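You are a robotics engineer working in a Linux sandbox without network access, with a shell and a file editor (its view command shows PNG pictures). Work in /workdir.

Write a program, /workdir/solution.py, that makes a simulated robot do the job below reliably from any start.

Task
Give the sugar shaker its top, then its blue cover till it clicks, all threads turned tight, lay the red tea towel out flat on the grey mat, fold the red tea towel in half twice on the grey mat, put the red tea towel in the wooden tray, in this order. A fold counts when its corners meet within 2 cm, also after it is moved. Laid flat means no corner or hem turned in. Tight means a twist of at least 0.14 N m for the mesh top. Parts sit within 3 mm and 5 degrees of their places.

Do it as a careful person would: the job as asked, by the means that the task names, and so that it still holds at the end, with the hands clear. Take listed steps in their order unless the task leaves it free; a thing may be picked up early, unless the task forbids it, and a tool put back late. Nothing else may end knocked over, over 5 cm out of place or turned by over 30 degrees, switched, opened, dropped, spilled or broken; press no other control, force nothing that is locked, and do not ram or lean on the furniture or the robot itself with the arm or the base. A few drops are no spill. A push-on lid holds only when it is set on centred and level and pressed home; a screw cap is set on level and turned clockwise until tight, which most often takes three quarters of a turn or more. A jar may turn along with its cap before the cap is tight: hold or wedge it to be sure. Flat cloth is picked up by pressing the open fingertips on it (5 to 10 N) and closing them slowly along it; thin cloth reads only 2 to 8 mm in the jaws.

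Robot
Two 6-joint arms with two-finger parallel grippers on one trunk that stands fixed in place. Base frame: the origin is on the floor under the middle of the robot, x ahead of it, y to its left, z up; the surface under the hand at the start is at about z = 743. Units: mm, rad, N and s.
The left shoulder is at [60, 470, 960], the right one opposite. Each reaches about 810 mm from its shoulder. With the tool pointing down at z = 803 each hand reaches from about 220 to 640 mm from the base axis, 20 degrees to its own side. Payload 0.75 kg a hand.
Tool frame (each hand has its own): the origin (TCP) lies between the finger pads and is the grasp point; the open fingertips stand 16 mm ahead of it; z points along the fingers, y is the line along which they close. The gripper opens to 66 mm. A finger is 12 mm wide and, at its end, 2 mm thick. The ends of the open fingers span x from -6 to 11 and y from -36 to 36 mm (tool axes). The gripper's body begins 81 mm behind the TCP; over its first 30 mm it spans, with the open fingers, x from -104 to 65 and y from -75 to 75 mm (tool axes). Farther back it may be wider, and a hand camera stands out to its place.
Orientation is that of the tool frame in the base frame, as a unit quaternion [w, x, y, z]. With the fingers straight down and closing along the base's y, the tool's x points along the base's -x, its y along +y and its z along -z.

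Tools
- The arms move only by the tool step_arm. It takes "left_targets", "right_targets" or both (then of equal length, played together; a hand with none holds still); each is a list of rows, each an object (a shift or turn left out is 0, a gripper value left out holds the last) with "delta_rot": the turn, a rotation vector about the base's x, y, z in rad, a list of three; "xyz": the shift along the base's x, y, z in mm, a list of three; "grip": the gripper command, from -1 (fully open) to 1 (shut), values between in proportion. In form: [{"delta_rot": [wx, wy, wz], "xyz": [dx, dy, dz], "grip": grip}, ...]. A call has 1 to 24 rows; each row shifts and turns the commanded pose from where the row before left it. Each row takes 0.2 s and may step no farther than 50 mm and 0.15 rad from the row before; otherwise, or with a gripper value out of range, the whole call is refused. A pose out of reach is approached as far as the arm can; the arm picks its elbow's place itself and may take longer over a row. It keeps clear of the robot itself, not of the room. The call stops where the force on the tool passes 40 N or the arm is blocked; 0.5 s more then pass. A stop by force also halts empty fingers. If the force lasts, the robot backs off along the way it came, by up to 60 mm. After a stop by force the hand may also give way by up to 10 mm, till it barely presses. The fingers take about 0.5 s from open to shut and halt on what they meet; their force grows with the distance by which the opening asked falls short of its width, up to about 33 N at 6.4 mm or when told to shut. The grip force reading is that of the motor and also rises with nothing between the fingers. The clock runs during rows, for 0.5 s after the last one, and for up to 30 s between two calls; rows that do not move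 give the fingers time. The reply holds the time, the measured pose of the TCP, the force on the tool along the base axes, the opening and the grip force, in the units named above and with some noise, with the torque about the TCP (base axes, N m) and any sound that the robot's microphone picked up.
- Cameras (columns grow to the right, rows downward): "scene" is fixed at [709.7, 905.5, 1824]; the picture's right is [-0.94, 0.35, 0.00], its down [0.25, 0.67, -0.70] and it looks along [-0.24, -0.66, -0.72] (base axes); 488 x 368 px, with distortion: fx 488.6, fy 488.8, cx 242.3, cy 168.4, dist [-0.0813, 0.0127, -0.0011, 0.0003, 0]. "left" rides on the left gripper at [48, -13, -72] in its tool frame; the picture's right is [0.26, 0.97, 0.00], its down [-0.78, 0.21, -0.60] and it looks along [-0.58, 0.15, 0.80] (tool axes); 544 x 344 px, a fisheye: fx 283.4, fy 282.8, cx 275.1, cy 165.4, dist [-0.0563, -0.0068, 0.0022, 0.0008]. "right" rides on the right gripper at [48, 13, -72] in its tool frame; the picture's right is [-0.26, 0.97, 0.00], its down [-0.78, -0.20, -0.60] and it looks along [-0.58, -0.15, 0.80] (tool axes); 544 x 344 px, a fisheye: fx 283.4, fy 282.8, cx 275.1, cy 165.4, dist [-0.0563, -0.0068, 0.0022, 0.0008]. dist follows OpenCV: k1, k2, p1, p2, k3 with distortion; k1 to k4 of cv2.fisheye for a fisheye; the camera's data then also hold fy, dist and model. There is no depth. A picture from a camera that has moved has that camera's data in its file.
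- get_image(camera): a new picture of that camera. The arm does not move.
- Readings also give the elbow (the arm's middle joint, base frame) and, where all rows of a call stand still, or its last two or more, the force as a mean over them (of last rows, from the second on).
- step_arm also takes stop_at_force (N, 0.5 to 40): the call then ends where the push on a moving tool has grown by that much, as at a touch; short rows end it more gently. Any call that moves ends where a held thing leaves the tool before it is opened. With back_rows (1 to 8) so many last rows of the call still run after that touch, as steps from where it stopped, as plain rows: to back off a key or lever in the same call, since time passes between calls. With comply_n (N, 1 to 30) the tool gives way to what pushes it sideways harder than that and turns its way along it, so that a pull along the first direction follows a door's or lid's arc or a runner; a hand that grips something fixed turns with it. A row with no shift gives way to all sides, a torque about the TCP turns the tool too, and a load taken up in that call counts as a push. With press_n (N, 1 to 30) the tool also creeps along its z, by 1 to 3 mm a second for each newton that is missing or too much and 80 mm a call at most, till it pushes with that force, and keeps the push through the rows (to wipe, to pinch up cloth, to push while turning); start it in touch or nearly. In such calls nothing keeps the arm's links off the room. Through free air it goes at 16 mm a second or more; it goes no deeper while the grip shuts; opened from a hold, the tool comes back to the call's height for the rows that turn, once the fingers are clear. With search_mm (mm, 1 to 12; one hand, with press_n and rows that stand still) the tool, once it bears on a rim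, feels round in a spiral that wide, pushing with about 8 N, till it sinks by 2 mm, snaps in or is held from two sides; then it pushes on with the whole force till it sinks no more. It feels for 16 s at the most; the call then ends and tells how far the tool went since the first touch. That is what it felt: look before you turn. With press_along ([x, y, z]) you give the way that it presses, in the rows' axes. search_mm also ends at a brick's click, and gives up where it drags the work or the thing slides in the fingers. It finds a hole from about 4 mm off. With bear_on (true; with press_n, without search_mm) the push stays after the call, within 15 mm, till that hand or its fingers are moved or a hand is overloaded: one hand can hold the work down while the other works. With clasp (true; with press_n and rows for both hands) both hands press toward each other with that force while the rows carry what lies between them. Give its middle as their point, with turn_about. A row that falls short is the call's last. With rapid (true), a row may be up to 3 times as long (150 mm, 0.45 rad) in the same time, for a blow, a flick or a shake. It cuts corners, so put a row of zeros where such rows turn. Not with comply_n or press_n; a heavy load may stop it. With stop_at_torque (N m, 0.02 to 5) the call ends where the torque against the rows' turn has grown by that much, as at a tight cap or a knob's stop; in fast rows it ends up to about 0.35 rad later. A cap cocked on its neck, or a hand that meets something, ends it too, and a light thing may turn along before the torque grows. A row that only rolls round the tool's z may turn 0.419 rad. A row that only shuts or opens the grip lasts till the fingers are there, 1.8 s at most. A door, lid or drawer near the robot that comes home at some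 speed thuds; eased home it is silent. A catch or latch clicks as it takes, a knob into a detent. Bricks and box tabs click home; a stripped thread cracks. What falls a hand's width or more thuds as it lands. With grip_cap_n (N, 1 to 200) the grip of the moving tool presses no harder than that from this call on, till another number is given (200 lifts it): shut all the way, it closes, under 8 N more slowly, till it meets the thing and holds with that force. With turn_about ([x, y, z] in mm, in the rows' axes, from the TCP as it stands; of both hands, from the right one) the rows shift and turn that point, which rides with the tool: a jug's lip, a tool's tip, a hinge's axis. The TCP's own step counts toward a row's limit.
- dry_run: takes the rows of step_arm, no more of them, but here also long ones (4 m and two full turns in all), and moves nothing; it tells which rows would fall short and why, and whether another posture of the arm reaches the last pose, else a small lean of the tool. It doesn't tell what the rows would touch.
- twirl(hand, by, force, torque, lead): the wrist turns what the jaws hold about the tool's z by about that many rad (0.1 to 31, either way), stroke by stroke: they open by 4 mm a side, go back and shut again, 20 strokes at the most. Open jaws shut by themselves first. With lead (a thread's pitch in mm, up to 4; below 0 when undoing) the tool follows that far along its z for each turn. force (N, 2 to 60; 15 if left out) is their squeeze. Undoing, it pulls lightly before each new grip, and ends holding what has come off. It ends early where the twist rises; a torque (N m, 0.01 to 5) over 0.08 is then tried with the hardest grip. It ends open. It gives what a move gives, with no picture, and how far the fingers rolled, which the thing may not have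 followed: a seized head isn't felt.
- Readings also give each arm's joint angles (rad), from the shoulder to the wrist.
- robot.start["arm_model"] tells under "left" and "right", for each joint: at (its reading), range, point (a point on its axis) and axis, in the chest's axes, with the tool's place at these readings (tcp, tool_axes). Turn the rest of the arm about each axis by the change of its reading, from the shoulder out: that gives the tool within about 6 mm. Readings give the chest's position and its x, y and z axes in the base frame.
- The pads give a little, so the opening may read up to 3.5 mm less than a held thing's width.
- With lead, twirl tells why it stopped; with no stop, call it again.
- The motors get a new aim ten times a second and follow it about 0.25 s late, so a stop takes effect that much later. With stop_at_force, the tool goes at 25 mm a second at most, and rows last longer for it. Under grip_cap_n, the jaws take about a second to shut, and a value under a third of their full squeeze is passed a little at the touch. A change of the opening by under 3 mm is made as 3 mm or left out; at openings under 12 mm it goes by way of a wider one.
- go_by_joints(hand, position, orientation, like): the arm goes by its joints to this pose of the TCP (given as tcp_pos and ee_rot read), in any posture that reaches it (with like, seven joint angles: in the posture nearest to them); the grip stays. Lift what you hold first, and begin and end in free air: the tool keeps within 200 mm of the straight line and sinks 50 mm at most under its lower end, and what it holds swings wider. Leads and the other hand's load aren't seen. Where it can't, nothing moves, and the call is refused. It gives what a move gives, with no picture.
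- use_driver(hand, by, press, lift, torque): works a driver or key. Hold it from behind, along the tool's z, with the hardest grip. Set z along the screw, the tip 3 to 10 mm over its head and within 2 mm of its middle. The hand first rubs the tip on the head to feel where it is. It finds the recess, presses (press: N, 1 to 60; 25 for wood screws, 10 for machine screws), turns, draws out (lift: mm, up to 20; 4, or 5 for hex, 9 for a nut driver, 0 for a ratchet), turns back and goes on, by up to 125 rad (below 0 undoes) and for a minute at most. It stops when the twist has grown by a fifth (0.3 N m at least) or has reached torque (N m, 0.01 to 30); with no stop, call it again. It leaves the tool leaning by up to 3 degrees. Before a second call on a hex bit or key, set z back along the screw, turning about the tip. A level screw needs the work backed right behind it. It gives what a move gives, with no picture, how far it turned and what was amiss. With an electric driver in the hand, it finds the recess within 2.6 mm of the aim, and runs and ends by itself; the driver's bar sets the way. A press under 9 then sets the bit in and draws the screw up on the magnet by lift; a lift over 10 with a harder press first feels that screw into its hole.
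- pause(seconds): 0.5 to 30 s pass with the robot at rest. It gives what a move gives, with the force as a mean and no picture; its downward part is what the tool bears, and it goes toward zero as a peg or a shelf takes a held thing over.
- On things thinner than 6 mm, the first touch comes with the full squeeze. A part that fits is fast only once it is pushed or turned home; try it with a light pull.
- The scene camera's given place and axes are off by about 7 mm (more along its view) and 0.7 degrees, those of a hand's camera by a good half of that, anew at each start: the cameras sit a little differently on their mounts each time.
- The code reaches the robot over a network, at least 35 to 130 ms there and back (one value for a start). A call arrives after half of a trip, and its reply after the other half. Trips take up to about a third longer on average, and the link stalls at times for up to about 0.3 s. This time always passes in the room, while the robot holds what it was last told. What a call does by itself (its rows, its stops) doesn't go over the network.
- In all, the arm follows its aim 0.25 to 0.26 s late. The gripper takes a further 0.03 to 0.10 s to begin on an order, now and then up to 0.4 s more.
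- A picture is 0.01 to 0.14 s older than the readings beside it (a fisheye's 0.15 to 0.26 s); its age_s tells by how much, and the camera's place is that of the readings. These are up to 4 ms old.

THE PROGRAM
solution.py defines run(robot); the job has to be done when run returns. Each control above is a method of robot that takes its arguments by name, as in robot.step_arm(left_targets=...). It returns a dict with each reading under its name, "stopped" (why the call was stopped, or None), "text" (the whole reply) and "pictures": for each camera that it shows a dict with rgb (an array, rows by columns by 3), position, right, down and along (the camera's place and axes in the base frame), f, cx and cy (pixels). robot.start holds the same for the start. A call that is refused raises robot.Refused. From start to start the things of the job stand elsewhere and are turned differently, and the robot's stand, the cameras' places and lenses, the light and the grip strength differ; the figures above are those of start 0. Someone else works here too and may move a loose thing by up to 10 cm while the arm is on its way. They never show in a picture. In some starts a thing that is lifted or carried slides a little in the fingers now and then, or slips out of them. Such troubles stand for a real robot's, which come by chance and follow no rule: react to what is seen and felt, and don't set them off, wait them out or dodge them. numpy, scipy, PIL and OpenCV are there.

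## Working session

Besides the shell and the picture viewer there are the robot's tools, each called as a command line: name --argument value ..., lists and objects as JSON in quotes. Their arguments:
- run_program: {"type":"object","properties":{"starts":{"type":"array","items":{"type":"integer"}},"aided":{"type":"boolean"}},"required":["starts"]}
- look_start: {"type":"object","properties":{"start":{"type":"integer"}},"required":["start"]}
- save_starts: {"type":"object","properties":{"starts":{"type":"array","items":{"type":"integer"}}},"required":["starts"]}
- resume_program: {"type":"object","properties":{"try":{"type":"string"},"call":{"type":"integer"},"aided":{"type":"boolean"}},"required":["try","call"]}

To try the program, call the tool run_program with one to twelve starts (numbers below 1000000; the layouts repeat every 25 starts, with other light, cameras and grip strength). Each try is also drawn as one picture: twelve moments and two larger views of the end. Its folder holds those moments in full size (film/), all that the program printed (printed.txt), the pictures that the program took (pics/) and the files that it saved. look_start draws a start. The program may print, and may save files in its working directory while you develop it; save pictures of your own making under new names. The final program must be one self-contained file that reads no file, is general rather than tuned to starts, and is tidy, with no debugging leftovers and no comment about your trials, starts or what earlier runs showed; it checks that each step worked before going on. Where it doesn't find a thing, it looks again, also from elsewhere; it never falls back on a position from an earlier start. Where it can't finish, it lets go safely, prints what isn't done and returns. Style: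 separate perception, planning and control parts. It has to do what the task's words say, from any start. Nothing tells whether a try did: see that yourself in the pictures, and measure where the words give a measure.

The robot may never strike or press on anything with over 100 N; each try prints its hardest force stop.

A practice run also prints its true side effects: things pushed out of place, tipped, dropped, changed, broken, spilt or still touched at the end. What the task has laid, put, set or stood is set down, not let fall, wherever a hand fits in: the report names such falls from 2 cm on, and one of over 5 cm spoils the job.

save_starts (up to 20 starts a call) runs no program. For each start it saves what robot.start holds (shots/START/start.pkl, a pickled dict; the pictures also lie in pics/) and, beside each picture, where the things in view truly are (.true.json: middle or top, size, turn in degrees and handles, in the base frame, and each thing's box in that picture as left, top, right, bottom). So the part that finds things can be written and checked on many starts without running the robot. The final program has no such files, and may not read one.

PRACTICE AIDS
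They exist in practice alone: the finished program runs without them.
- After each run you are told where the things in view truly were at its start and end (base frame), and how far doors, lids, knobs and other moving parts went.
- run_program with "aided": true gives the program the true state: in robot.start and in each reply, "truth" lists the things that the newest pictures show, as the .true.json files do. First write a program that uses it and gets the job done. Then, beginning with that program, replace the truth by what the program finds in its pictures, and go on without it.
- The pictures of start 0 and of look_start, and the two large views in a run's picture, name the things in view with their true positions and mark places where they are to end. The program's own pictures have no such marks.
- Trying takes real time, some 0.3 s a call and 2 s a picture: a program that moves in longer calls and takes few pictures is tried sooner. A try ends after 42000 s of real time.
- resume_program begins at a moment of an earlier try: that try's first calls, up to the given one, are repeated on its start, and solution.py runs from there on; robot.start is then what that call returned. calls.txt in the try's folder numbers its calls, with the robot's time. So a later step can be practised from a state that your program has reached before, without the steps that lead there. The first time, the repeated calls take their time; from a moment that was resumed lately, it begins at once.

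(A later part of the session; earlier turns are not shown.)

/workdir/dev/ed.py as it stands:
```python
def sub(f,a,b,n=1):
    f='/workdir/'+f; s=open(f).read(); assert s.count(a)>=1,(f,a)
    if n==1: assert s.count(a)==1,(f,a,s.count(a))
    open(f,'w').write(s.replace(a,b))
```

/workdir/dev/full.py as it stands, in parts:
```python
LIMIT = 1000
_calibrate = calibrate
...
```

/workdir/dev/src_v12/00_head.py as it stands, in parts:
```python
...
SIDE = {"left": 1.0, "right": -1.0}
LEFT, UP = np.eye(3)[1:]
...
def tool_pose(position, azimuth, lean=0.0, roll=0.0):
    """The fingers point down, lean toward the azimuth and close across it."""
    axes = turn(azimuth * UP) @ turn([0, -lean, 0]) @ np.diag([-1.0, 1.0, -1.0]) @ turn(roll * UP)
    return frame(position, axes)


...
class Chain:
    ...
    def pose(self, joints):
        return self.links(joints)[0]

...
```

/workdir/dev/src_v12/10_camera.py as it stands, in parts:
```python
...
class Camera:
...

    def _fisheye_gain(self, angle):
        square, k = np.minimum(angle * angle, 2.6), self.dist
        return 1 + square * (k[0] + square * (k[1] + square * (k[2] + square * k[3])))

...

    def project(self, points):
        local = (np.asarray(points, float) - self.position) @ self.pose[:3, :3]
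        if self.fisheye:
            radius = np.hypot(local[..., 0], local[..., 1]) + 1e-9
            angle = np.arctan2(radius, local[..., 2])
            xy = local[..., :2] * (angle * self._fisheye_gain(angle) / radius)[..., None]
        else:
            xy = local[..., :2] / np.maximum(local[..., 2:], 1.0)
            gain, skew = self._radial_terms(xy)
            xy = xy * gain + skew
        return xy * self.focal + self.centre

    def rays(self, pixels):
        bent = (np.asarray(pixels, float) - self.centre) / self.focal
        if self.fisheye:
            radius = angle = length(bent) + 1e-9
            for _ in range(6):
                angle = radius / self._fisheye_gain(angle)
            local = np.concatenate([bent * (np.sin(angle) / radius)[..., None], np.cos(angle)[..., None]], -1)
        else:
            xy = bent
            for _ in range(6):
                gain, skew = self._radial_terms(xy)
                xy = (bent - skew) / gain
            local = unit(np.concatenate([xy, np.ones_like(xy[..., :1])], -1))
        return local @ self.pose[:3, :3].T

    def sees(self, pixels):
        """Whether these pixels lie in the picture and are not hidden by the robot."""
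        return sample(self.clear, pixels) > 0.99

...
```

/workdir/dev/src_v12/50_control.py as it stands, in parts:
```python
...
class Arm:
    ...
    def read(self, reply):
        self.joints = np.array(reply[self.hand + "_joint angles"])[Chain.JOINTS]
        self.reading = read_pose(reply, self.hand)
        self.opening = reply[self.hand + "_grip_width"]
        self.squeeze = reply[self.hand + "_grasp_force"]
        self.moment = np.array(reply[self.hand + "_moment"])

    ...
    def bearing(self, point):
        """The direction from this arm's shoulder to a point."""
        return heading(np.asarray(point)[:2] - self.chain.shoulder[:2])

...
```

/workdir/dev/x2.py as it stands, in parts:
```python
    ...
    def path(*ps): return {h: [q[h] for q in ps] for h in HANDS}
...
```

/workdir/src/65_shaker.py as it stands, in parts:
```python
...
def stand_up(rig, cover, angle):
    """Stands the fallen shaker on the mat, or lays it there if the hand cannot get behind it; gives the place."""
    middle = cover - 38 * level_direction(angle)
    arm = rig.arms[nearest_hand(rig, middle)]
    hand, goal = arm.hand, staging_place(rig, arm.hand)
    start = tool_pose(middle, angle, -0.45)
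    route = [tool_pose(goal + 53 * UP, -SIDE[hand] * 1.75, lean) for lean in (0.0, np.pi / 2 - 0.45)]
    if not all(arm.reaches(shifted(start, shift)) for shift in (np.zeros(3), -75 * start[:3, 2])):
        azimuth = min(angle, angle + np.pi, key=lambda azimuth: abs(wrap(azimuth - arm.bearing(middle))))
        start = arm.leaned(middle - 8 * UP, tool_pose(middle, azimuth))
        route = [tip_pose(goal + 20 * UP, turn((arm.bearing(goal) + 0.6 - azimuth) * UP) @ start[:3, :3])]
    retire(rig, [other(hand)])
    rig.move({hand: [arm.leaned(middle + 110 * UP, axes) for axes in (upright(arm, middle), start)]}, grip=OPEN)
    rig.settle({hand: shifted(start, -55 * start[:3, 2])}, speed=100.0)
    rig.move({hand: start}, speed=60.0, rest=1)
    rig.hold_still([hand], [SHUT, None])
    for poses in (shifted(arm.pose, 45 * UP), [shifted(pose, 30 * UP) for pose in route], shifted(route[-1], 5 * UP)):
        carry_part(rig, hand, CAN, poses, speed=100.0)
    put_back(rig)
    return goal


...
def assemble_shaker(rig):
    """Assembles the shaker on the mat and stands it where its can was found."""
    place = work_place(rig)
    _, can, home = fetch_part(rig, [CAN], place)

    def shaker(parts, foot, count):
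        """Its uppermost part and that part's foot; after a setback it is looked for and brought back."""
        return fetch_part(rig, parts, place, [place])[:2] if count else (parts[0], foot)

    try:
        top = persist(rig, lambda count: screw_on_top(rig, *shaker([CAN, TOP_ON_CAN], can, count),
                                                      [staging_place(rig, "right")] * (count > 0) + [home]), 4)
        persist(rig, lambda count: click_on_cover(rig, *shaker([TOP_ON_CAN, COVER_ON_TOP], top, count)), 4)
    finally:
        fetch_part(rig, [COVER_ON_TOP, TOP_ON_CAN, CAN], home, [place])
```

```bash
cd /workdir && python3 - <<'E'
import sys,re; sys.path.insert(0,'dev')
from ed import sub
sub('src/65_shaker.py',"route = [tool_pose(goal + 53 * UP, -SIDE[hand] * 1.75, lean) for lean in (0.0, np.pi / 2 - 0.45)]",
 """route = [tool_pose(goal + 53 * UP, arm.bearing(goal) - SIDE[hand] * swing, lean)
             for swing, lean in ((0.0, 0.0), (0.95, 0.2), (0.95, np.pi / 2 - 0.45))]""")
sub('src/65_shaker.py',"+ [home]), 4)","+ [home]), 6)")
sub('src/65_shaker.py',"top, count)), 4)","top, count)), 6)")
s=open('src/10_camera.py').read()
a=s.index('    def rays('); b=s.index('    def sees(')
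s=s[:a]+s[b:]
old=s[s.index('    def _fisheye_gain'):s.index('    def sees(')]
new='''    def project(self, points):
        local, k = (np.asarray(points, float) - self.position) @ self.pose[:3, :3], self.dist
        if self.fisheye:
            radius = np.hypot(local[..., 0], local[..., 1]) + 1e-9
            angle = np.arctan2(radius, local[..., 2])
            square = np.minimum(angle * angle, 2.6)
            gain = 1 + square * (k[0] + square * (k[1] + square * (k[2] + square * k[3])))
            xy = local[..., :2] * (angle * gain / radius)[..., None]
        else:
            xy = local[..., :2] / np.maximum(local[..., 2:], 1.0)
            x, y = xy[..., 0], xy[..., 1]
            square = np.minimum(x * x + y * y, 2.0)
            gain = 1 + square * (k[0] + square * (k[1] + square * k[4]))
            xy = xy * gain[..., None] + np.stack([2 * k[2] * x * y + k[3] * (square + 2 * x * x),
                                                  k[2] * (square + 2 * y * y) + 2 * k[3] * x * y], -1)
        return xy * self.focal + self.centre

'''
open('src/10_camera.py','w').write(s.replace(old,new))
E
sed -i 's/LIMIT = 1000/LIMIT = 1500/' dev/full.py; cp -r src dev/src_v13; dev/build.sh hooks hooks2 full; cat src/70_spread.py src/74_fold.py
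```

```text
UNDEFINED run experiment
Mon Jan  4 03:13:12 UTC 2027

# ======================================================================================
# Planning: spreading the towel
# ======================================================================================

HANG_POINT = np.array([390.0, 0.0, 1310.0])
HANGING_ROLL = -2.4
CATCH_Z = 860.0
FIRST_DROP = 330.0
LONGEST_DROP = 475.0
CATCH_INSET = 20.0
CORNER_OPENING = 44.0
CORNER_MARGINS = np.array([12.0, 9.0])
BEFORE_TABLE = -205.0
MAT_MARGIN = 16.0
DOG_EAR = 6.5
STRETCH_INSET = 22.0
STRETCH_FORCE = 3.0
OVERDRAW = np.array([6.0, 8.0])

# A hold on a corner: the angle from the tool's azimuth to the corner's bisector, how far inside the long and the short
# hem it is, and whether the cloth is pinched up into a ridge.
Hold = collections.namedtuple("Hold", "angle inset ridged")
CAUGHT = Hold(0.0, np.array([13.0, 20.0]), False)


def side_by_side(x, y, z, span, lean):
    return {hand: facing(hand, [x, y + SIDE[hand] * span / 2, z], lean) for hand in HANDS}


def hanging(hand, inward, roll, place=HANG_POINT, lean=1.4):
    """A hand that holds the towel up, rolled as far as the wrist goes so that a corner caught from below hangs unbent."""
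    roll *= 1 - 0.3 * (inward - 0.92)
    return tip_pose(place, tool_pose(np.zeros(3), -SIDE[hand] * inward, lean, -SIDE[hand] * roll))


def half_hanging(arm, roll, goal):
    """The pose half way between holding the towel from above and hanging it up, half way to the goal."""
    return hanging(arm.hand, 0.8, 0.6 * roll, (arm.tip + goal) / 2, 0.9)


def catch_lowest_corner(rig, holder, roll, drop):
    """Takes the hanging towel's lowest corner edge-on with the free hand; gives its distance from the grip."""
    catcher, grip = other(holder), HANG_POINT.copy()

    def turns(share):
        return np.radians(10 + 85 * share), np.radians(80 + 40 * share)

    def towel_frame(share):
        return frame(grip, turn(-SIDE[holder] * turns(share)[0] * UP))

    def holder_pose(share):
        return hanging(holder, turns(share)[0], roll, grip)

    def catching(share, tip, setback):
        pose = facing(catcher, carry(towel_frame(share), tip) + CATCH_INSET * UP, 1.3, turns(share)[1])
        return shifted(pose, -setback * unit(at_height(pose[:3, 2], 0)))

    def watching(share, tip, swing, distance):
        pose = facing(catcher, np.zeros(3), 0.95, turns(share)[1] + swing)
        eye = carry(towel_frame(share), tip) + 50 * UP - distance * unit(at_height(pose[:3, 2], 0))
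        return shifted(pose, eye - carry(pose, rig.calibration.seats[catcher][:3, 3]))

    def sightings(tip, stations, distance):
        """Looks from stations (share of the turn, swing round the tip); gives the tip and the sheet's heading."""
        eyes, guesses, widths = [], [], []
        for share, swing in stations:
            for further, aside in ((0.0, 0.0), (50.0, 0.0), (30.0, 40.0), (30.0, -40.0)):
                aim = at_height(np.clip(tip, -70, 70), np.clip(tip[2] - further, -LONGEST_DROP - 15, -200))
                view = watching(share, aim, swing, distance + further) @ frame([0.0, aside, 0.0])
                carry_cloth(rig, {holder: holder_pose(share), catcher: view}, [holder], rest=6)
                camera, to_towel = rig.look(catcher, hide_arms=False), inverse(towel_frame(share))
                found = lowest_tip(camera, at_height(carry(towel_frame(share), aim), grip[2]))
                if found is not None:
                    eyes.append(carry(to_towel, camera.position))
                    guesses.append(carry(to_towel, found[0]))
                    widths.append(found[1] / length(found[0] - camera.position))
                    tip = meeting_point(eyes, guesses)
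                    break
        if len(eyes) < 2 or length(tip[:2]) > 200 or not 150 < -tip[2] < LONGEST_DROP + 50:
            raise Failure("the hanging towel's lowest corner was not seen")
        return tip, sheet_heading([heading(tip - eye) for eye in eyes], np.array(widths) * length(tip - np.array(eyes)))

    rig.hold_still([catcher], [OPEN])
    tip, sheet = sightings(-drop * UP, [(share, 0.0) for share in (0.9, 0.5, 0.1)], 270.0)
    edge_on = min(np.linspace(0, 1, 21), key=lambda share: abs(np.sin(SIDE[holder] * sum(turns(share)) - sheet)))
    crosswise = np.clip(edge_on + (0.6 if edge_on < 0.5 else -0.6), 0, 1)
    grip[2] = np.clip(CATCH_Z - tip[2], grip[2] - 100, grip[2])
    for share in (edge_on, edge_on, crosswise, crosswise):
        while share > 0.5 and not rig.arms[catcher].reaches(watching(share, tip, 0.0, 230.0)):
            share -= 0.05
        swing = 0.38 if share < 0.42 and rig.arms[catcher].reaches(watching(share, tip, 0.38, 250.0)) else -0.38
        carry_cloth(rig, {holder: holder_pose(share), catcher: watching(share, tip, swing, 250.0)}, [holder], rest=4)
        tip = sightings(tip, [(share, swing), (share, 0.0)], 230.0)[0]
        rig.move({catcher: catching(share, tip, 110.0)})
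        rig.settle({catcher: [catching(share, tip, 70.0), catching(share, tip, -18.0)]}, tolerance=4.0, speed=120.0)
        rig.hold_still([catcher], [SHUT, None, None])
        if holds_cloth(rig.arms[catcher]):
            rig.arms[catcher].hold = CAUGHT
            return length(tip)
        rig.hold_still([catcher], [OPEN])
        rig.move({catcher: catching(share, tip, 110.0)})
    raise Failure("the hanging towel's lowest corner was missed")


def bring_level(rig, holder, roll, span):
    """Brings both hands, each with its corner, to the same height."""
    catcher, level = other(holder), side_by_side(HANG_POINT[0], 0.0, 1100.0, 0.75 * span, 0.3)
    carry_cloth(rig, through({holder: half_hanging(rig.arms[holder], roll, level[holder][:3, 3]),
                              catcher: blend(rig.arms[catcher].pose, level[catcher], 0.5)}, level), HANDS)


def hand_over(rig, holder, roll):
    """Leaves the towel to the other hand, which hangs it up."""
    taker, aside = other(holder), facing(holder, [HANG_POINT[0], SIDE[holder] * 300, 1080], 0.6)
    rig.hold_still([holder], [OPEN])
    carry_cloth(rig, {holder: aside}, [taker])
    carry_cloth(rig, {taker: [half_hanging(rig.arms[taker], roll, HANG_POINT), hanging(taker, 1.5, roll)]}, [taker])


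def holding_corner(arm, tip, inward):
    """The pose in which a held corner points along a level direction into the towel."""
    return arm.leaned(tip, tool_pose(np.zeros(3), heading(inward) - arm.hold.angle))


def pinch_corners(rig, end, corners):
    """Pinches corners of the far (end 1) or near (-1) long hem along that hem, while the inner fingers stay put."""
    poses, shifts = {}, {}
    for hand, corner in corners.items():
        hem, side = (level_direction(heading(corner.inward) + sign * end * SIDE[hand] * np.pi / 4) for sign in (1, -1))
        shifts[hand] = CORNER_OPENING / 2 * hem
        poses[hand] = pinch_pose(rig.arms[hand], corner.tip + (CORNER_MARGINS @ [side, hem] + shifts[hand])[:2], heading(hem))
    if not pinch(rig, poses, CORNER_OPENING, shifts=shifts):
        return False
    for hand, corner in corners.items():
        azimuth = heading(poses[hand][:3, 1]) - np.pi / 2
        rig.arms[hand].hold = Hold(heading(corner.inward) - azimuth, CORNER_MARGINS + [2.0, CORNER_OPENING], True)
    return True


def take_corner(rig, hand, corner, ends=(1, 1, 1)):
    """Pinches a corner after a close look at it; the ends say along which of its hems each try closes."""
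    for end in ends:
        corner = ClothMap(look_down(rig, {hand: corner.tip + 30 * corner.inward}, 200.0)).corner(corner.tip, corner.inward)
        if pinch_corners(rig, end, {hand: corner}):
            return
    raise Failure("the fingers closed without the towel")


def take_by_middle(rig, cloth):
    hand = nearest_hand(rig, cloth.centre)
    retire(rig, [other(hand)])
    if not pinch(rig, {hand: pinch_inside(cloth, rig.arms[hand], 44.0)}, 44.0):
        raise Failure("the fingers closed without the towel")
    return hand, FIRST_DROP


def take_by_corner(rig, cloth):
    hand, corner = min(itertools.product(HANDS, cloth.corners().values()),
                       key=lambda pair: 2 * pair[1].bluntness + ((rig.arms[pair[0]].distance(pair[1].tip) - 420) / 50) ** 2)
    retire(rig, [other(hand)])
    take_corner(rig, hand, corner, (1, -1, 1))
    return hand, LONGEST_DROP


def lift_towel(rig, cloth):
    """Picks the towel up, a heap by its middle and else by a corner, and hangs it up; gives the hand and the drop."""
    hand = nearest_hand(rig, cloth.centre)
    retire(rig, [other(hand)])
    cloth = ClothMap(cloth.cameras + look_twice(rig, hand, cloth.centre, 320.0), MAT_Z + 10)
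    if cloth.share < 0.04:
        raise Failure("the towel is not where it was seen")
    first, second = (take_by_middle, take_by_corner) if cloth.share < 0.48 else (take_by_corner, take_by_middle)
    try:
        hand, drop = first(rig, cloth)
    except Failure:
        hand, drop = second(rig, cloth)
    arm = rig.arms[hand]
    carry_cloth(rig, {hand: [lifted(rig, [hand], 130.0)[hand],
                             facing(hand, at_height((arm.tip + HANG_POINT) / 2, 1150.0), 1.0, 1.2),
                             hanging(hand, 1.5, 0.0)]}, [hand])
    return hand, drop


def lay_diagonal(rig, span):
    """Draws the towel by its taut diagonal onto the mat, so that both free corners show; the hands keep hold."""
    x, y = rig.calibration.mat[0] - MAT_SIZE[0] / 2 + MAT_MARGIN, max(rig.calibration.mat[1], 0.0)

    def station(x, height):
        return {hand: holding_corner(arm, [x, y + SIDE[hand] * (span - 4) / 2, MAT_Z + height], [0, -SIDE[hand]])
                for hand, arm in rig.arms.items()}

    carry_cloth(rig, through(station(450.0, 320.0), station(600.0, 275.0)), HANDS, rest=2)
    carry_cloth(rig, through(station(570.0, 235.0), station(x + 60, 40.0), station(x, 14.0)), HANDS, speed=140.0, rest=2)


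def flaps(camera, grips):
    """Of a towel doubled between two grips: the free end of each hand's long hem, and how surely its flap is on top."""
    long, short = TOWEL_SIZE[::-1] ** 2 / length(TOWEL_SIZE)
    ends, scores = {}, dict.fromkeys(HANDS, 0.0)
    for hand in HANDS:
        along = unit(grips[other(hand)] - grips[hand])
        across = SIDE[hand] * np.array([-along[1], along[0]])
        held = grips[hand] - CATCH_INSET * along
        try:
            ends[hand] = ClothMap([camera]).corner(held + long * along + 0.92 * np.sqrt(long * short) * across,
                                                   -across - 0.2 * along, 90.0)
        except Failure:
            continue
        hem = ends[hand].tip - held
        scores[hand] = stripes_along(camera, held + 0.28 * hem, held + 0.68 * hem, -SIDE[hand] * unit([-hem[1], hem[0]]))
    return ends, scores


def take_upper_flap(rig, favoured):
    """Moves one hand from the laid diagonal to the free corner on top; gives the other hand and whether it worked."""
    grips = {hand: arm.tip[:2] for hand, arm in rig.arms.items()}
    scores = flaps(rig.look("scene"), grips)[1]
    keeper = max(HANDS, key=lambda hand: scores[hand] + 0.1 * (hand == favoured))
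    free = other(keeper)
    let_go(rig, [free], 44.0)
    ends, scores = flaps(look_down(rig, {free: (grips[free] + grips[keeper]) / 2 + [110.0, 0.0]}, 300.0)[0], grips)
    if keeper not in ends or scores[keeper] < scores[free]:
        return keeper, False
    take_corner(rig, free, ends[keeper])
    return keeper, True


def take_long_hem(rig, holder, drop):
    """Changes hands at the hanging towel's lowest corner till a diagonal is held, and from it gets a long hem."""
    roll, favoured = 0.0, None
    for count in range(7):
        span = catch_lowest_corner(rig, holder, roll, drop)
        bring_level(rig, holder, roll, span)
        holder = other(holder)
        if count and span > TOWEL_SIZE[1] + 30:
            lay_diagonal(rig, min(span, LONGEST_DROP) - CATCH_INSET)
            holder, taken = take_upper_flap(rig, favoured)
            if taken:
                return
            favoured = other(holder)
            carry_cloth(rig, lifted(rig, [holder], 200.0), [holder])
        roll, drop = HANGING_ROLL, LONGEST_DROP
        hand_over(rig, other(holder), roll)
    raise Failure("no long hem of the towel was caught")


def towel_place(rig):
    """The frame of the spread towel's middle: on the mat, as near to the robot's middle as its margin lets it."""
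    slack, mat = (MAT_SIZE - TOWEL_SIZE) / 2 - MAT_MARGIN, mat_frame(rig.calibration.mat)
    return mat @ frame([-slack[0], np.clip(-mat[1, 3], -slack[1], slack[1]), 0.0])


def lay_by_hem(rig, end):
    """Hangs the towel up by the held hem and draws it out flat: by the far hem over the table's edge, or by the near one."""
    place, finish = towel_place(rig), end * TOWEL_SIZE[0] / 2

    def station(x, height):
        return {hand: holding_corner(arm, carry(place, [x - end * arm.hold.inset[0],
                                                        SIDE[hand] * (TOWEL_SIZE[1] / 2 - arm.hold.inset[1]), height]),
                                     [-end, -SIDE[hand]])
                for hand, arm in rig.arms.items()}

    carry_cloth(rig, through(lifted(rig, HANDS, 70.0), station(-20.0, 230.0), station(-20.0, 310.0)), HANDS)
    if end > 0:
        route = [(BEFORE_TABLE + 12, 300.0), (BEFORE_TABLE + 12, 70.0), (BEFORE_TABLE + 120, 50.0)]
    else:
        route = [(min(220.0, 650.0 - place[0, 3]), 285.0), (125.0, 245.0), (40.0, 185.0)]
    carry_cloth(rig, through(*[station(*point) for point in route + [(finish - 30 * end, 35.0), (finish, 12.0)]]), HANDS,
                speed=140.0)
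    rig.settle(station(finish, 4.0), tolerance=3.0, speed=60.0)
    rig.hold_still(HANDS, [grip_for(12.0)])
    slide_fingers(rig, {hand: arm.hold.ridged * SIDE[hand] * CORNER_OPENING / 2 * place[:3, 1] for hand, arm in rig.arms.items()},
                  12.0, CORNER_OPENING + 4, 2.0, 8)
    rig.move(lifted(rig, HANDS, 80.0), speed=120.0)


def find_towel(rig):
    """A rough map of the towel: by the scene camera, or else by the hands' cameras."""
    retire(rig, HANDS)
    for y in (None, 420.0, 200.0):
        cameras = ([rig.look("scene")] if y is None else
                   look_down(rig, {hand: np.array([470.0, SIDE[hand] * y]) for hand in HANDS}, 380.0))
        try:
            cloth = ClothMap(cameras, MAT_Z + 15)
        except Failure:
            continue
        if cloth.share > 0.07:
            return cloth
    raise Failure("the red towel was not found")


def survey(rig, place, *stations):
    """Maps the towel from above; each station gives a point of the place's frame for each hand that looks."""
    rise(rig, list(stations[0]), 860.0)
    return ClothMap([camera for station in stations for camera in
                     look_down(rig, {hand: carry(place, [*point, 0.0]) for hand, point in station.items()}, 230.0)])


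def bluntest(corners):
    return max(corner.bluntness for corner in corners.values())


def lies_flat(rig, cloth, corners):
    """Whether the towel fills its whole rectangle, and that on the mat."""
    place, miss = fit_rectangle(corners, TOWEL_SIZE)
    tips = carry(inverse(mat_frame(rig.calibration.mat)), [at_height(corner.tip, MAT_Z) for corner in corners.values()])
    return (miss < 7.5 and bluntest(corners) < DOG_EAR and cloth.dent(place, TOWEL_SIZE) < 10
            and np.all(np.abs(tips[:, :2]) < MAT_SIZE / 2 + 12))


def hem_flaws(corners):
    """For both long hems: how much is missing of their length and of their corners."""
    return {end: abs(size - TOWEL_SIZE[1]) + 2 * max(corners[end, hand].bluntness for hand in HANDS)
            for end, size in zip((1, -1), side_lengths(corners)[1])}


def stretch_diagonal(rig, corners):
    """Draws the ends of the slacker diagonal apart under the fingertips."""
    end = min((1, -1), key=lambda end: length(corners[end, "left"].tip - corners[-end, "right"].tip))
    place, poses, shifts = blend(fit_rectangle(corners, TOWEL_SIZE)[0], towel_place(rig), 0.25), {}, {}
    for hand, arm in rig.arms.items():
        corner, signs = corners[end * SIDE[hand], hand], np.array([end, 1.0]) * SIDE[hand]
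        point = at_height(corner.tip + STRETCH_INSET * corner.inward, MAT_Z + 3)
        poses[hand] = arm.leaned(point, upright(arm, point))
        shifts[hand] = carry(place, [*signs * (TOWEL_SIZE / 2 + OVERDRAW), 0.0]) - at_height(corner.tip, MAT_Z)
    touch_down(rig, poses, 0.0, STRETCH_FORCE)
    slide_fingers(rig, shifts, 0.0, 0.0, STRETCH_FORCE)
    rig.move(lifted(rig, HANDS, 80.0), speed=120.0)


def smooth_towel(rig):
    """Stretches the opened towel, or lays it anew by its better hem, till it is flat; gives its map."""
    end, lays, pulls = 1, 0, 0
    while True:
        cloth = survey(rig, towel_place(rig), *({hand: (x, SIDE[hand] * y) for hand in HANDS} for x, y in ((115, 185), (-125, 165))))
        if cloth.share < 0.75:
            raise Failure("the towel did not open")
        corners = cloth.corners()
        if lies_flat(rig, cloth, corners):
            return cloth
        turned_in = bluntest(corners) >= DOG_EAR or side_lengths(corners)[1].min() < TOWEL_SIZE[1] - 22
        if pulls < (1 if turned_in else 3) and fit_rectangle(corners, TOWEL_SIZE)[1] < 30:
            stretch_diagonal(rig, corners)
            pulls += 1
            continue
        flaws = hem_flaws(corners)
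        end = end if flaws[end] + 8 < flaws[-end] else -end
        if lays == 3 or flaws[end] > 45:
            raise Failure("the towel did not come to lie flat")
        lays, pulls = lays + 1, 0
        if pinch_corners(rig, end, {hand: corners[end, hand] for hand in HANDS}):
            lay_by_hem(rig, end)


def spread_towel(rig):
    """Lays the towel out flat on the mat; gives its map."""
    take_long_hem(rig, *lift_towel(rig, find_towel(rig)))
    lay_by_hem(rig, 1)
    return smooth_towel(rig)


def put_towel_down(rig):
    """Lays the towel on the mat if a hand holds it up, lets go and takes the hands away."""
    idle, arm = sorted(rig.arms.values(), key=lambda arm: (holds_cloth(arm), arm.opening < THICKEST_GRIP, arm.tip[2]))
    hand, place = arm.hand, towel_place(rig)
    rig.hold_still([idle.hand], [OPEN])
    retire(rig, [idle.hand])
    if arm.opening < THICKEST_GRIP and arm.tip[2] > MAT_Z + 30:
        rise(rig, [hand], 1100.0)
        rig.roll(hand, -arm.joints[5])
        route = [at_height(place[:3, 3] * [0.9, 0, 0], 1100.0), carry(place, [0.0, SIDE[hand] * 160, 15.0])]
        rig.move({hand: [arm.leaned(point, upright(arm, point)) for point in route]}, speed=170.0)
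    rig.hold_still([hand], [OPEN])
    retire(rig, HANDS)


# ======================================================================================
# Planning: folding the towel and putting it away
# ======================================================================================

PACKET_SIZE = np.array([136.0, 203.0])
HEM_INSET = 13.0
CREASE_DEPTH = 22.0
SWING_LEAN = 0.5
WIDEST_STACK = 15.5
HIGHEST_LUMP = 9.0

# The first fold, as legs of places ahead of the towel's middle, heights, and tilts of the left and the right hand; the hems
# come down at a flat angle, so that they trail.
DRAPE = (((10, 165, 0, 0), (135, 155, 0.45, 0.3)),
         ((122, 129, 0.4, 0.25), (60, 110, 0.15, 0), (5, 82, 0, 0), (-35, 50, 0.2, 0), (-80, 18, 0.4, 0)))
DRAPE_END = (-100, 8, 0.4, 0)

# The second fold, as legs of angles round the crease's middle (degrees), heights, and reaches beyond its half length.
SWING = (((-90, 60, -3), (-88, 135, -3), (-60, 140, -3), (-25, 130, -3)),
         ((10, 105, -3), (45, 72, 2), (65, 55, 6), (77, 45, 10), (88.5, 32, 14)))
SWING_END = (88.6, 10, 16)

# The way of the packet's folded corner in the tray's frame, as legs of places and courses (degrees); the packet trails
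# behind it and so turns along the tray.
SLED = (((-65, 150, 70, -98), (-68, -30, 70, -92)),
        ((-52, -97, 70, -80), (0, -113, 62, -62), (43, -93, 48, -46), (64, -68, 25, -38)))
SLED_END = (75, -56, 8, -34)


def tilted(azimuth, tilt, lean=0.0):
    """A tool's axes that close across the azimuth, lean toward it and are tilted to its left."""
    return turn(tilt * level_direction(azimuth)) @ tool_pose(np.zeros(3), azimuth, lean)[:3, :3]


def gripping(arm, tip, azimuth, tilt=0.0, least_lean=0.0):
    """The tilted pose with the fingertips at a point that leans no more than the reach asks."""
    for lean in np.arange(least_lean, 1.2, 0.05):
        pose = tip_pose(tip, tilted(azimuth, tilt, lean))
        if arm.reaches(pose) and arm.reaches(shifted(pose, 20 * UP)):
            return pose
    raise Failure("the towel lies out of reach")


def release_crease(rig, hand, outward):
    arm = rig.arms[hand]
    rig.hold_still([hand], [grip_for(arm.opening + 12)])
    rig.move({hand: arm.leaned(arm.tip + 70 * UP + 25 * outward, arm.pose)}, speed=80.0)


def fold_lengthwise(rig, corners):
    """Lifts the flat towel by the middles of its short hems and lays it down doubled; the hands keep hold."""
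    place, poses = towel_place(rig), {}
    leans = {"left": 0.0, "right": SWING_LEAN}
    for hand, arm in rig.arms.items():
        far, near = corners[1, hand].tip, corners[-1, hand].tip
        azimuth = heading(far - near) - np.pi / 2
        middle = at_height((far + near) / 2, MAT_Z + 2) + SIDE[hand] * HEM_INSET * level_direction(azimuth)
        poses[hand] = gripping(arm, middle, azimuth, 0.0, leans[hand])
    rig.move({"right": [shifted(tool_pose(poses["right"][:3, 3], azimuth), 120 * UP) for azimuth in (0.0, -np.pi / 2)]})
    if not pinch(rig, poses, 46.0):
        raise Failure("the fingers closed without the towel")
    span = length(rig.arms["left"].tip - rig.arms["right"].tip)
    shift = np.clip(rig.calibration.mat[1] - 50, -135.0, -20.0) - place[1, 3]

    def station(x, height, *tilts):
        return {hand: gripping(rig.arms[hand], carry(place, [x, shift + SIDE[hand] * span / 2, height]),
                               heading(-place[:3, 1]), tilt, leans[hand]) for hand, tilt in zip(HANDS, tilts)}

    hanging_up, laying = ([station(*point) for point in leg] for leg in DRAPE)
    carry_cloth(rig, through(lifted(rig, HANDS, 58.0), *hanging_up), HANDS, speed=120.0, rest=3)
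    carry_cloth(rig, through(*laying), HANDS, speed=100.0)
    rig.settle(station(*DRAPE_END), speed=80.0, tolerance=3.0)


def pin_end(rig, pivot, radius):
    """Holds the strip's left end down by its hem, near its free corners; gives the strip's half length at them."""
    arm, (across, along) = rig.arms["left"], pivot[:3, :2].T
    expected = carry(pivot, [PACKET_SIZE[0] + 10, radius + HEM_INSET, 0.0])
    corner = ClothMap(look_down(rig, {arm.hand: expected - 30 * across}, 190.0)).corner(expected, -across - along)
    miss = (corner.tip - expected[:2]) @ pivot[:2, :2]
    if not -4.5 < miss[0] < 6 or abs(miss[1]) > 20:
        raise Failure("the first fold did not come out square")
    pose = gripping(arm, at_height(corner.tip, MAT_Z + 6) - 28 * across - 12 * along, heading(-along) - 0.4, 0.0, 0.7)
    rig.move({arm.hand: shifted(pose, 50 * UP)}, grip=SHUT)
    rig.settle({arm.hand: shifted(pose, 12 * UP)}, tolerance=2.0, speed=100.0)
    rig.move({arm.hand: pose}, speed=50.0)
    rig.hold_still([arm.hand], [None] * 3, press_n=4.0, press_along=DOWN, bear_on=True)
    return radius + miss[1] - 2


def fold_across(rig):
    """Swings the right end of the crease round the crease's middle onto its left end; gives the packet's frame."""
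    arm = rig.arms["right"]
    start, goal = (at_height(rig.arms[hand].tip, MAT_Z) for hand in ("right", "left"))
    pivot = frame((start + goal) / 2, turn((heading(goal - start) - np.pi / 2) * UP))
    pivot = shifted(pivot, -CREASE_DEPTH * pivot[:3, 0])
    radius = length(goal - start) / 2
    release_crease(rig, "left", -pivot[:3, 0])
    radii = [radius, pin_end(rig, pivot, radius)]

    def station(angle, height, beyond):
        azimuth = heading(pivot[:3, 0]) + np.radians(angle)
        side, reach = np.clip(-(angle + 40) / 45, -1, 1), np.interp(angle, (0, 75), radii) + beyond
        tip = (pivot[:3, 3] + np.sqrt(reach ** 2 - height ** 2) * level_direction(azimuth)
               + side * CREASE_DEPTH * level_direction(azimuth + np.pi / 2) + height * UP)
        return {arm.hand: gripping(arm, tip, azimuth, -0.4 * np.clip(angle / 60, 0, 1), SWING_LEAN)}

    for leg in SWING:
        carry_cloth(rig, through(*[station(*point) for point in leg]), [arm.hand], speed=110.0)
    pin = rig.arms["left"].pose
    rig.move({"left": [shifted(pin, up * UP + left * LEFT) for up, left in ((5, 0), (15, 15), (50, 70))]}, speed=100.0)
    rig.settle(station(*SWING_END), tolerance=2.0, speed=50.0)
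    release_crease(rig, arm.hand, -pivot[:3, 0])
    retire(rig, ["left"])
    return pivot @ frame([*PACKET_SIZE / 2, 0.0])


def inspect_packet(rig, place, phase, highest_lump=HIGHEST_LUMP):
    """The twice folded towel's corners, from the folded one to the stack of the free ones at the frame's far left."""
    whole = survey(rig, place, {"right": (0, 60)}, {"right": (0, -60)})
    corners = sorted(whole.corners().values(), key=lambda corner: corner.tip @ place[:2, :2] @ PACKET_SIZE)
    tips, stack = np.array([corner.tip for corner in corners]), corners[-1]
    if np.any(np.abs(np.sort(length(tips[:3] - stack.tip)) - [*PACKET_SIZE, length(PACKET_SIZE)]) > [30, 30, 55]):
        raise Failure("the folded towel does not lie square")
    z = place[2, 3] + 7
    cloth = ClothMap(look_down(rig, {nearest_hand(rig, stack.tip): stack.tip + 28 * stack.inward}, 170.0, 0.0, 0.1), z)
    free = stacked_tips(cloth, cloth.corner(stack.tip, stack.inward), z + 2, phase)
    if length(free[:, None] - free).max() > WIDEST_STACK:
        raise Failure("the folded towel's corners do not meet")
    if lump_height(whole.cameras + cloth.cameras, tips, place[2, 3]) > highest_lump:
        raise Failure("the folded towel bulges as over a corner that is turned in")
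    retire(rig, ["left"])
    return tips


def find_tray(rig, hint=None):
    """The tray's frame, from close by."""
    hand = "right"
    tray = spot_tray([rig.look("scene")], 5.0) if hint is None else hint
    targets = [] if tray is None else [tray[:3, 3]]
    for target in targets + [np.array([x, -450.0, TABLE_Z]) for x in (420.0, 600.0)]:
        for _ in range(3):
            tray = spot_tray(look_twice(rig, hand, target, 330.0), 3.0)
            if tray is None:
                break
            if length((tray[:3, 3] - target)[:2]) < 45:
                return tray
            target = tray[:3, 3]
    raise Failure("the wooden tray was not found")


def shovel_corner(rig, arm, tip, inward):
    """Pushes one finger under a folded corner and clamps all its layers on that finger."""
    hand, shares = arm.hand, np.linspace(0, 1, 11)
    openings, poses = 44.0 - 40.0 * shares, []
    for share, opening in zip(shares, openings):
        pose = gripping(arm, at_height(tip, MAT_Z + 1) + (37 * share - 5) * inward, heading(inward) - np.pi / 2, 0.2 + 0.3 * share ** 2)
        poses.append(shifted(pose, opening / 2 * pose[:3, 1]))
    rig.move({hand: shifted(poses[0], 50 * UP)}, grip=grip_for(openings[0]))
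    rig.settle({hand: shifted(poses[0], 14 * UP)}, tolerance=2.0, speed=120.0)
    rig.move({hand: poses[0]}, speed=60.0)
    rig.hold_still([hand], [None] * 3, press_n=6.0, press_along=DOWN)
    rows = [{"xyz": (after - before)[:3, 3].tolist(), "delta_rot": turn_vector(after[:3, :3] @ before[:3, :3].T).tolist(),
             "grip": grip_for(opening)} for before, after, opening in zip(poses, poses[1:], openings[1:])]
    press_through(rig, {hand: rows + [{"xyz": [0.0, 0.0, 0.0], "grip": SHUT}] * 2}, 6.0)
    rig.hold_still([hand], [None, None])


def put_in_tray(rig, tips):
    """Takes the packet by its folded corner and draws it over the tray's rim; gives the tray's frame."""
    arm, tray = rig.arms["right"], find_tray(rig)
    shovel_corner(rig, arm, tips[0], level_direction(heading(tips[-1] - tips[0])))
    if not holds_cloth(arm):
        raise Failure("the fingers did not get the corner of the folded towel")

    def station(x, y, height, course):
        return {arm.hand: arm.leaned(carry(tray, [x, y, height]), tilted(heading(tray[:3, 0]) + np.radians(course + 90), 0.5))}

    carry_cloth(rig, {arm.hand: shifted(arm.pose, 40 * UP - 20 * LEFT)}, [arm.hand], speed=110.0)
    for leg in SLED:
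        carry_cloth(rig, through(*[station(*point) for point in leg]), [arm.hand], speed=110.0)
    rig.settle(station(*SLED_END), tolerance=3.0, speed=50.0)
    outward = tray[:3, :3] @ level_direction(np.radians(SLED_END[3]))
    rig.move({arm.hand: shifted(arm.pose, 8 * UP + 4 * outward)}, speed=15.0, grip=grip_for(36.0), rest=1)
    rig.move({arm.hand: [arm.leaned(arm.tip + shift, arm.pose) for shift in (8 * UP + 12 * outward, 80 * UP + 25 * outward)]},
             speed=80.0)
    return tray


def check_tray(rig, tray, phase):
    """Looks whether the packet lies square and within the tray's rim."""
    tray = find_tray(rig, tray)
    tips = inspect_packet(rig, tray @ frame(np.zeros(3), turn(np.pi / 2 * UP)), phase, 2 * HIGHEST_LUMP)
    tips = (tips - tray[:2, 3]) @ tray[:2, :2]
    if np.any(np.abs(tips) > TRAY_SIZE / 2 + 18) or length(tips.mean(0)) > 58:
        raise Failure("the folded towel does not lie within the tray")


def fold_and_store(rig):
    cloth = spread_towel(rig)
    corners = cloth.corners()
    phase = plaid_phase(cloth, corners[-1, "right"], MAT_Z + 2)[0]
    fold_lengthwise(rig, corners)
    tips = inspect_packet(rig, fold_across(rig), phase)
    check_tray(rig, put_in_tray(rig, tips), phase)
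```

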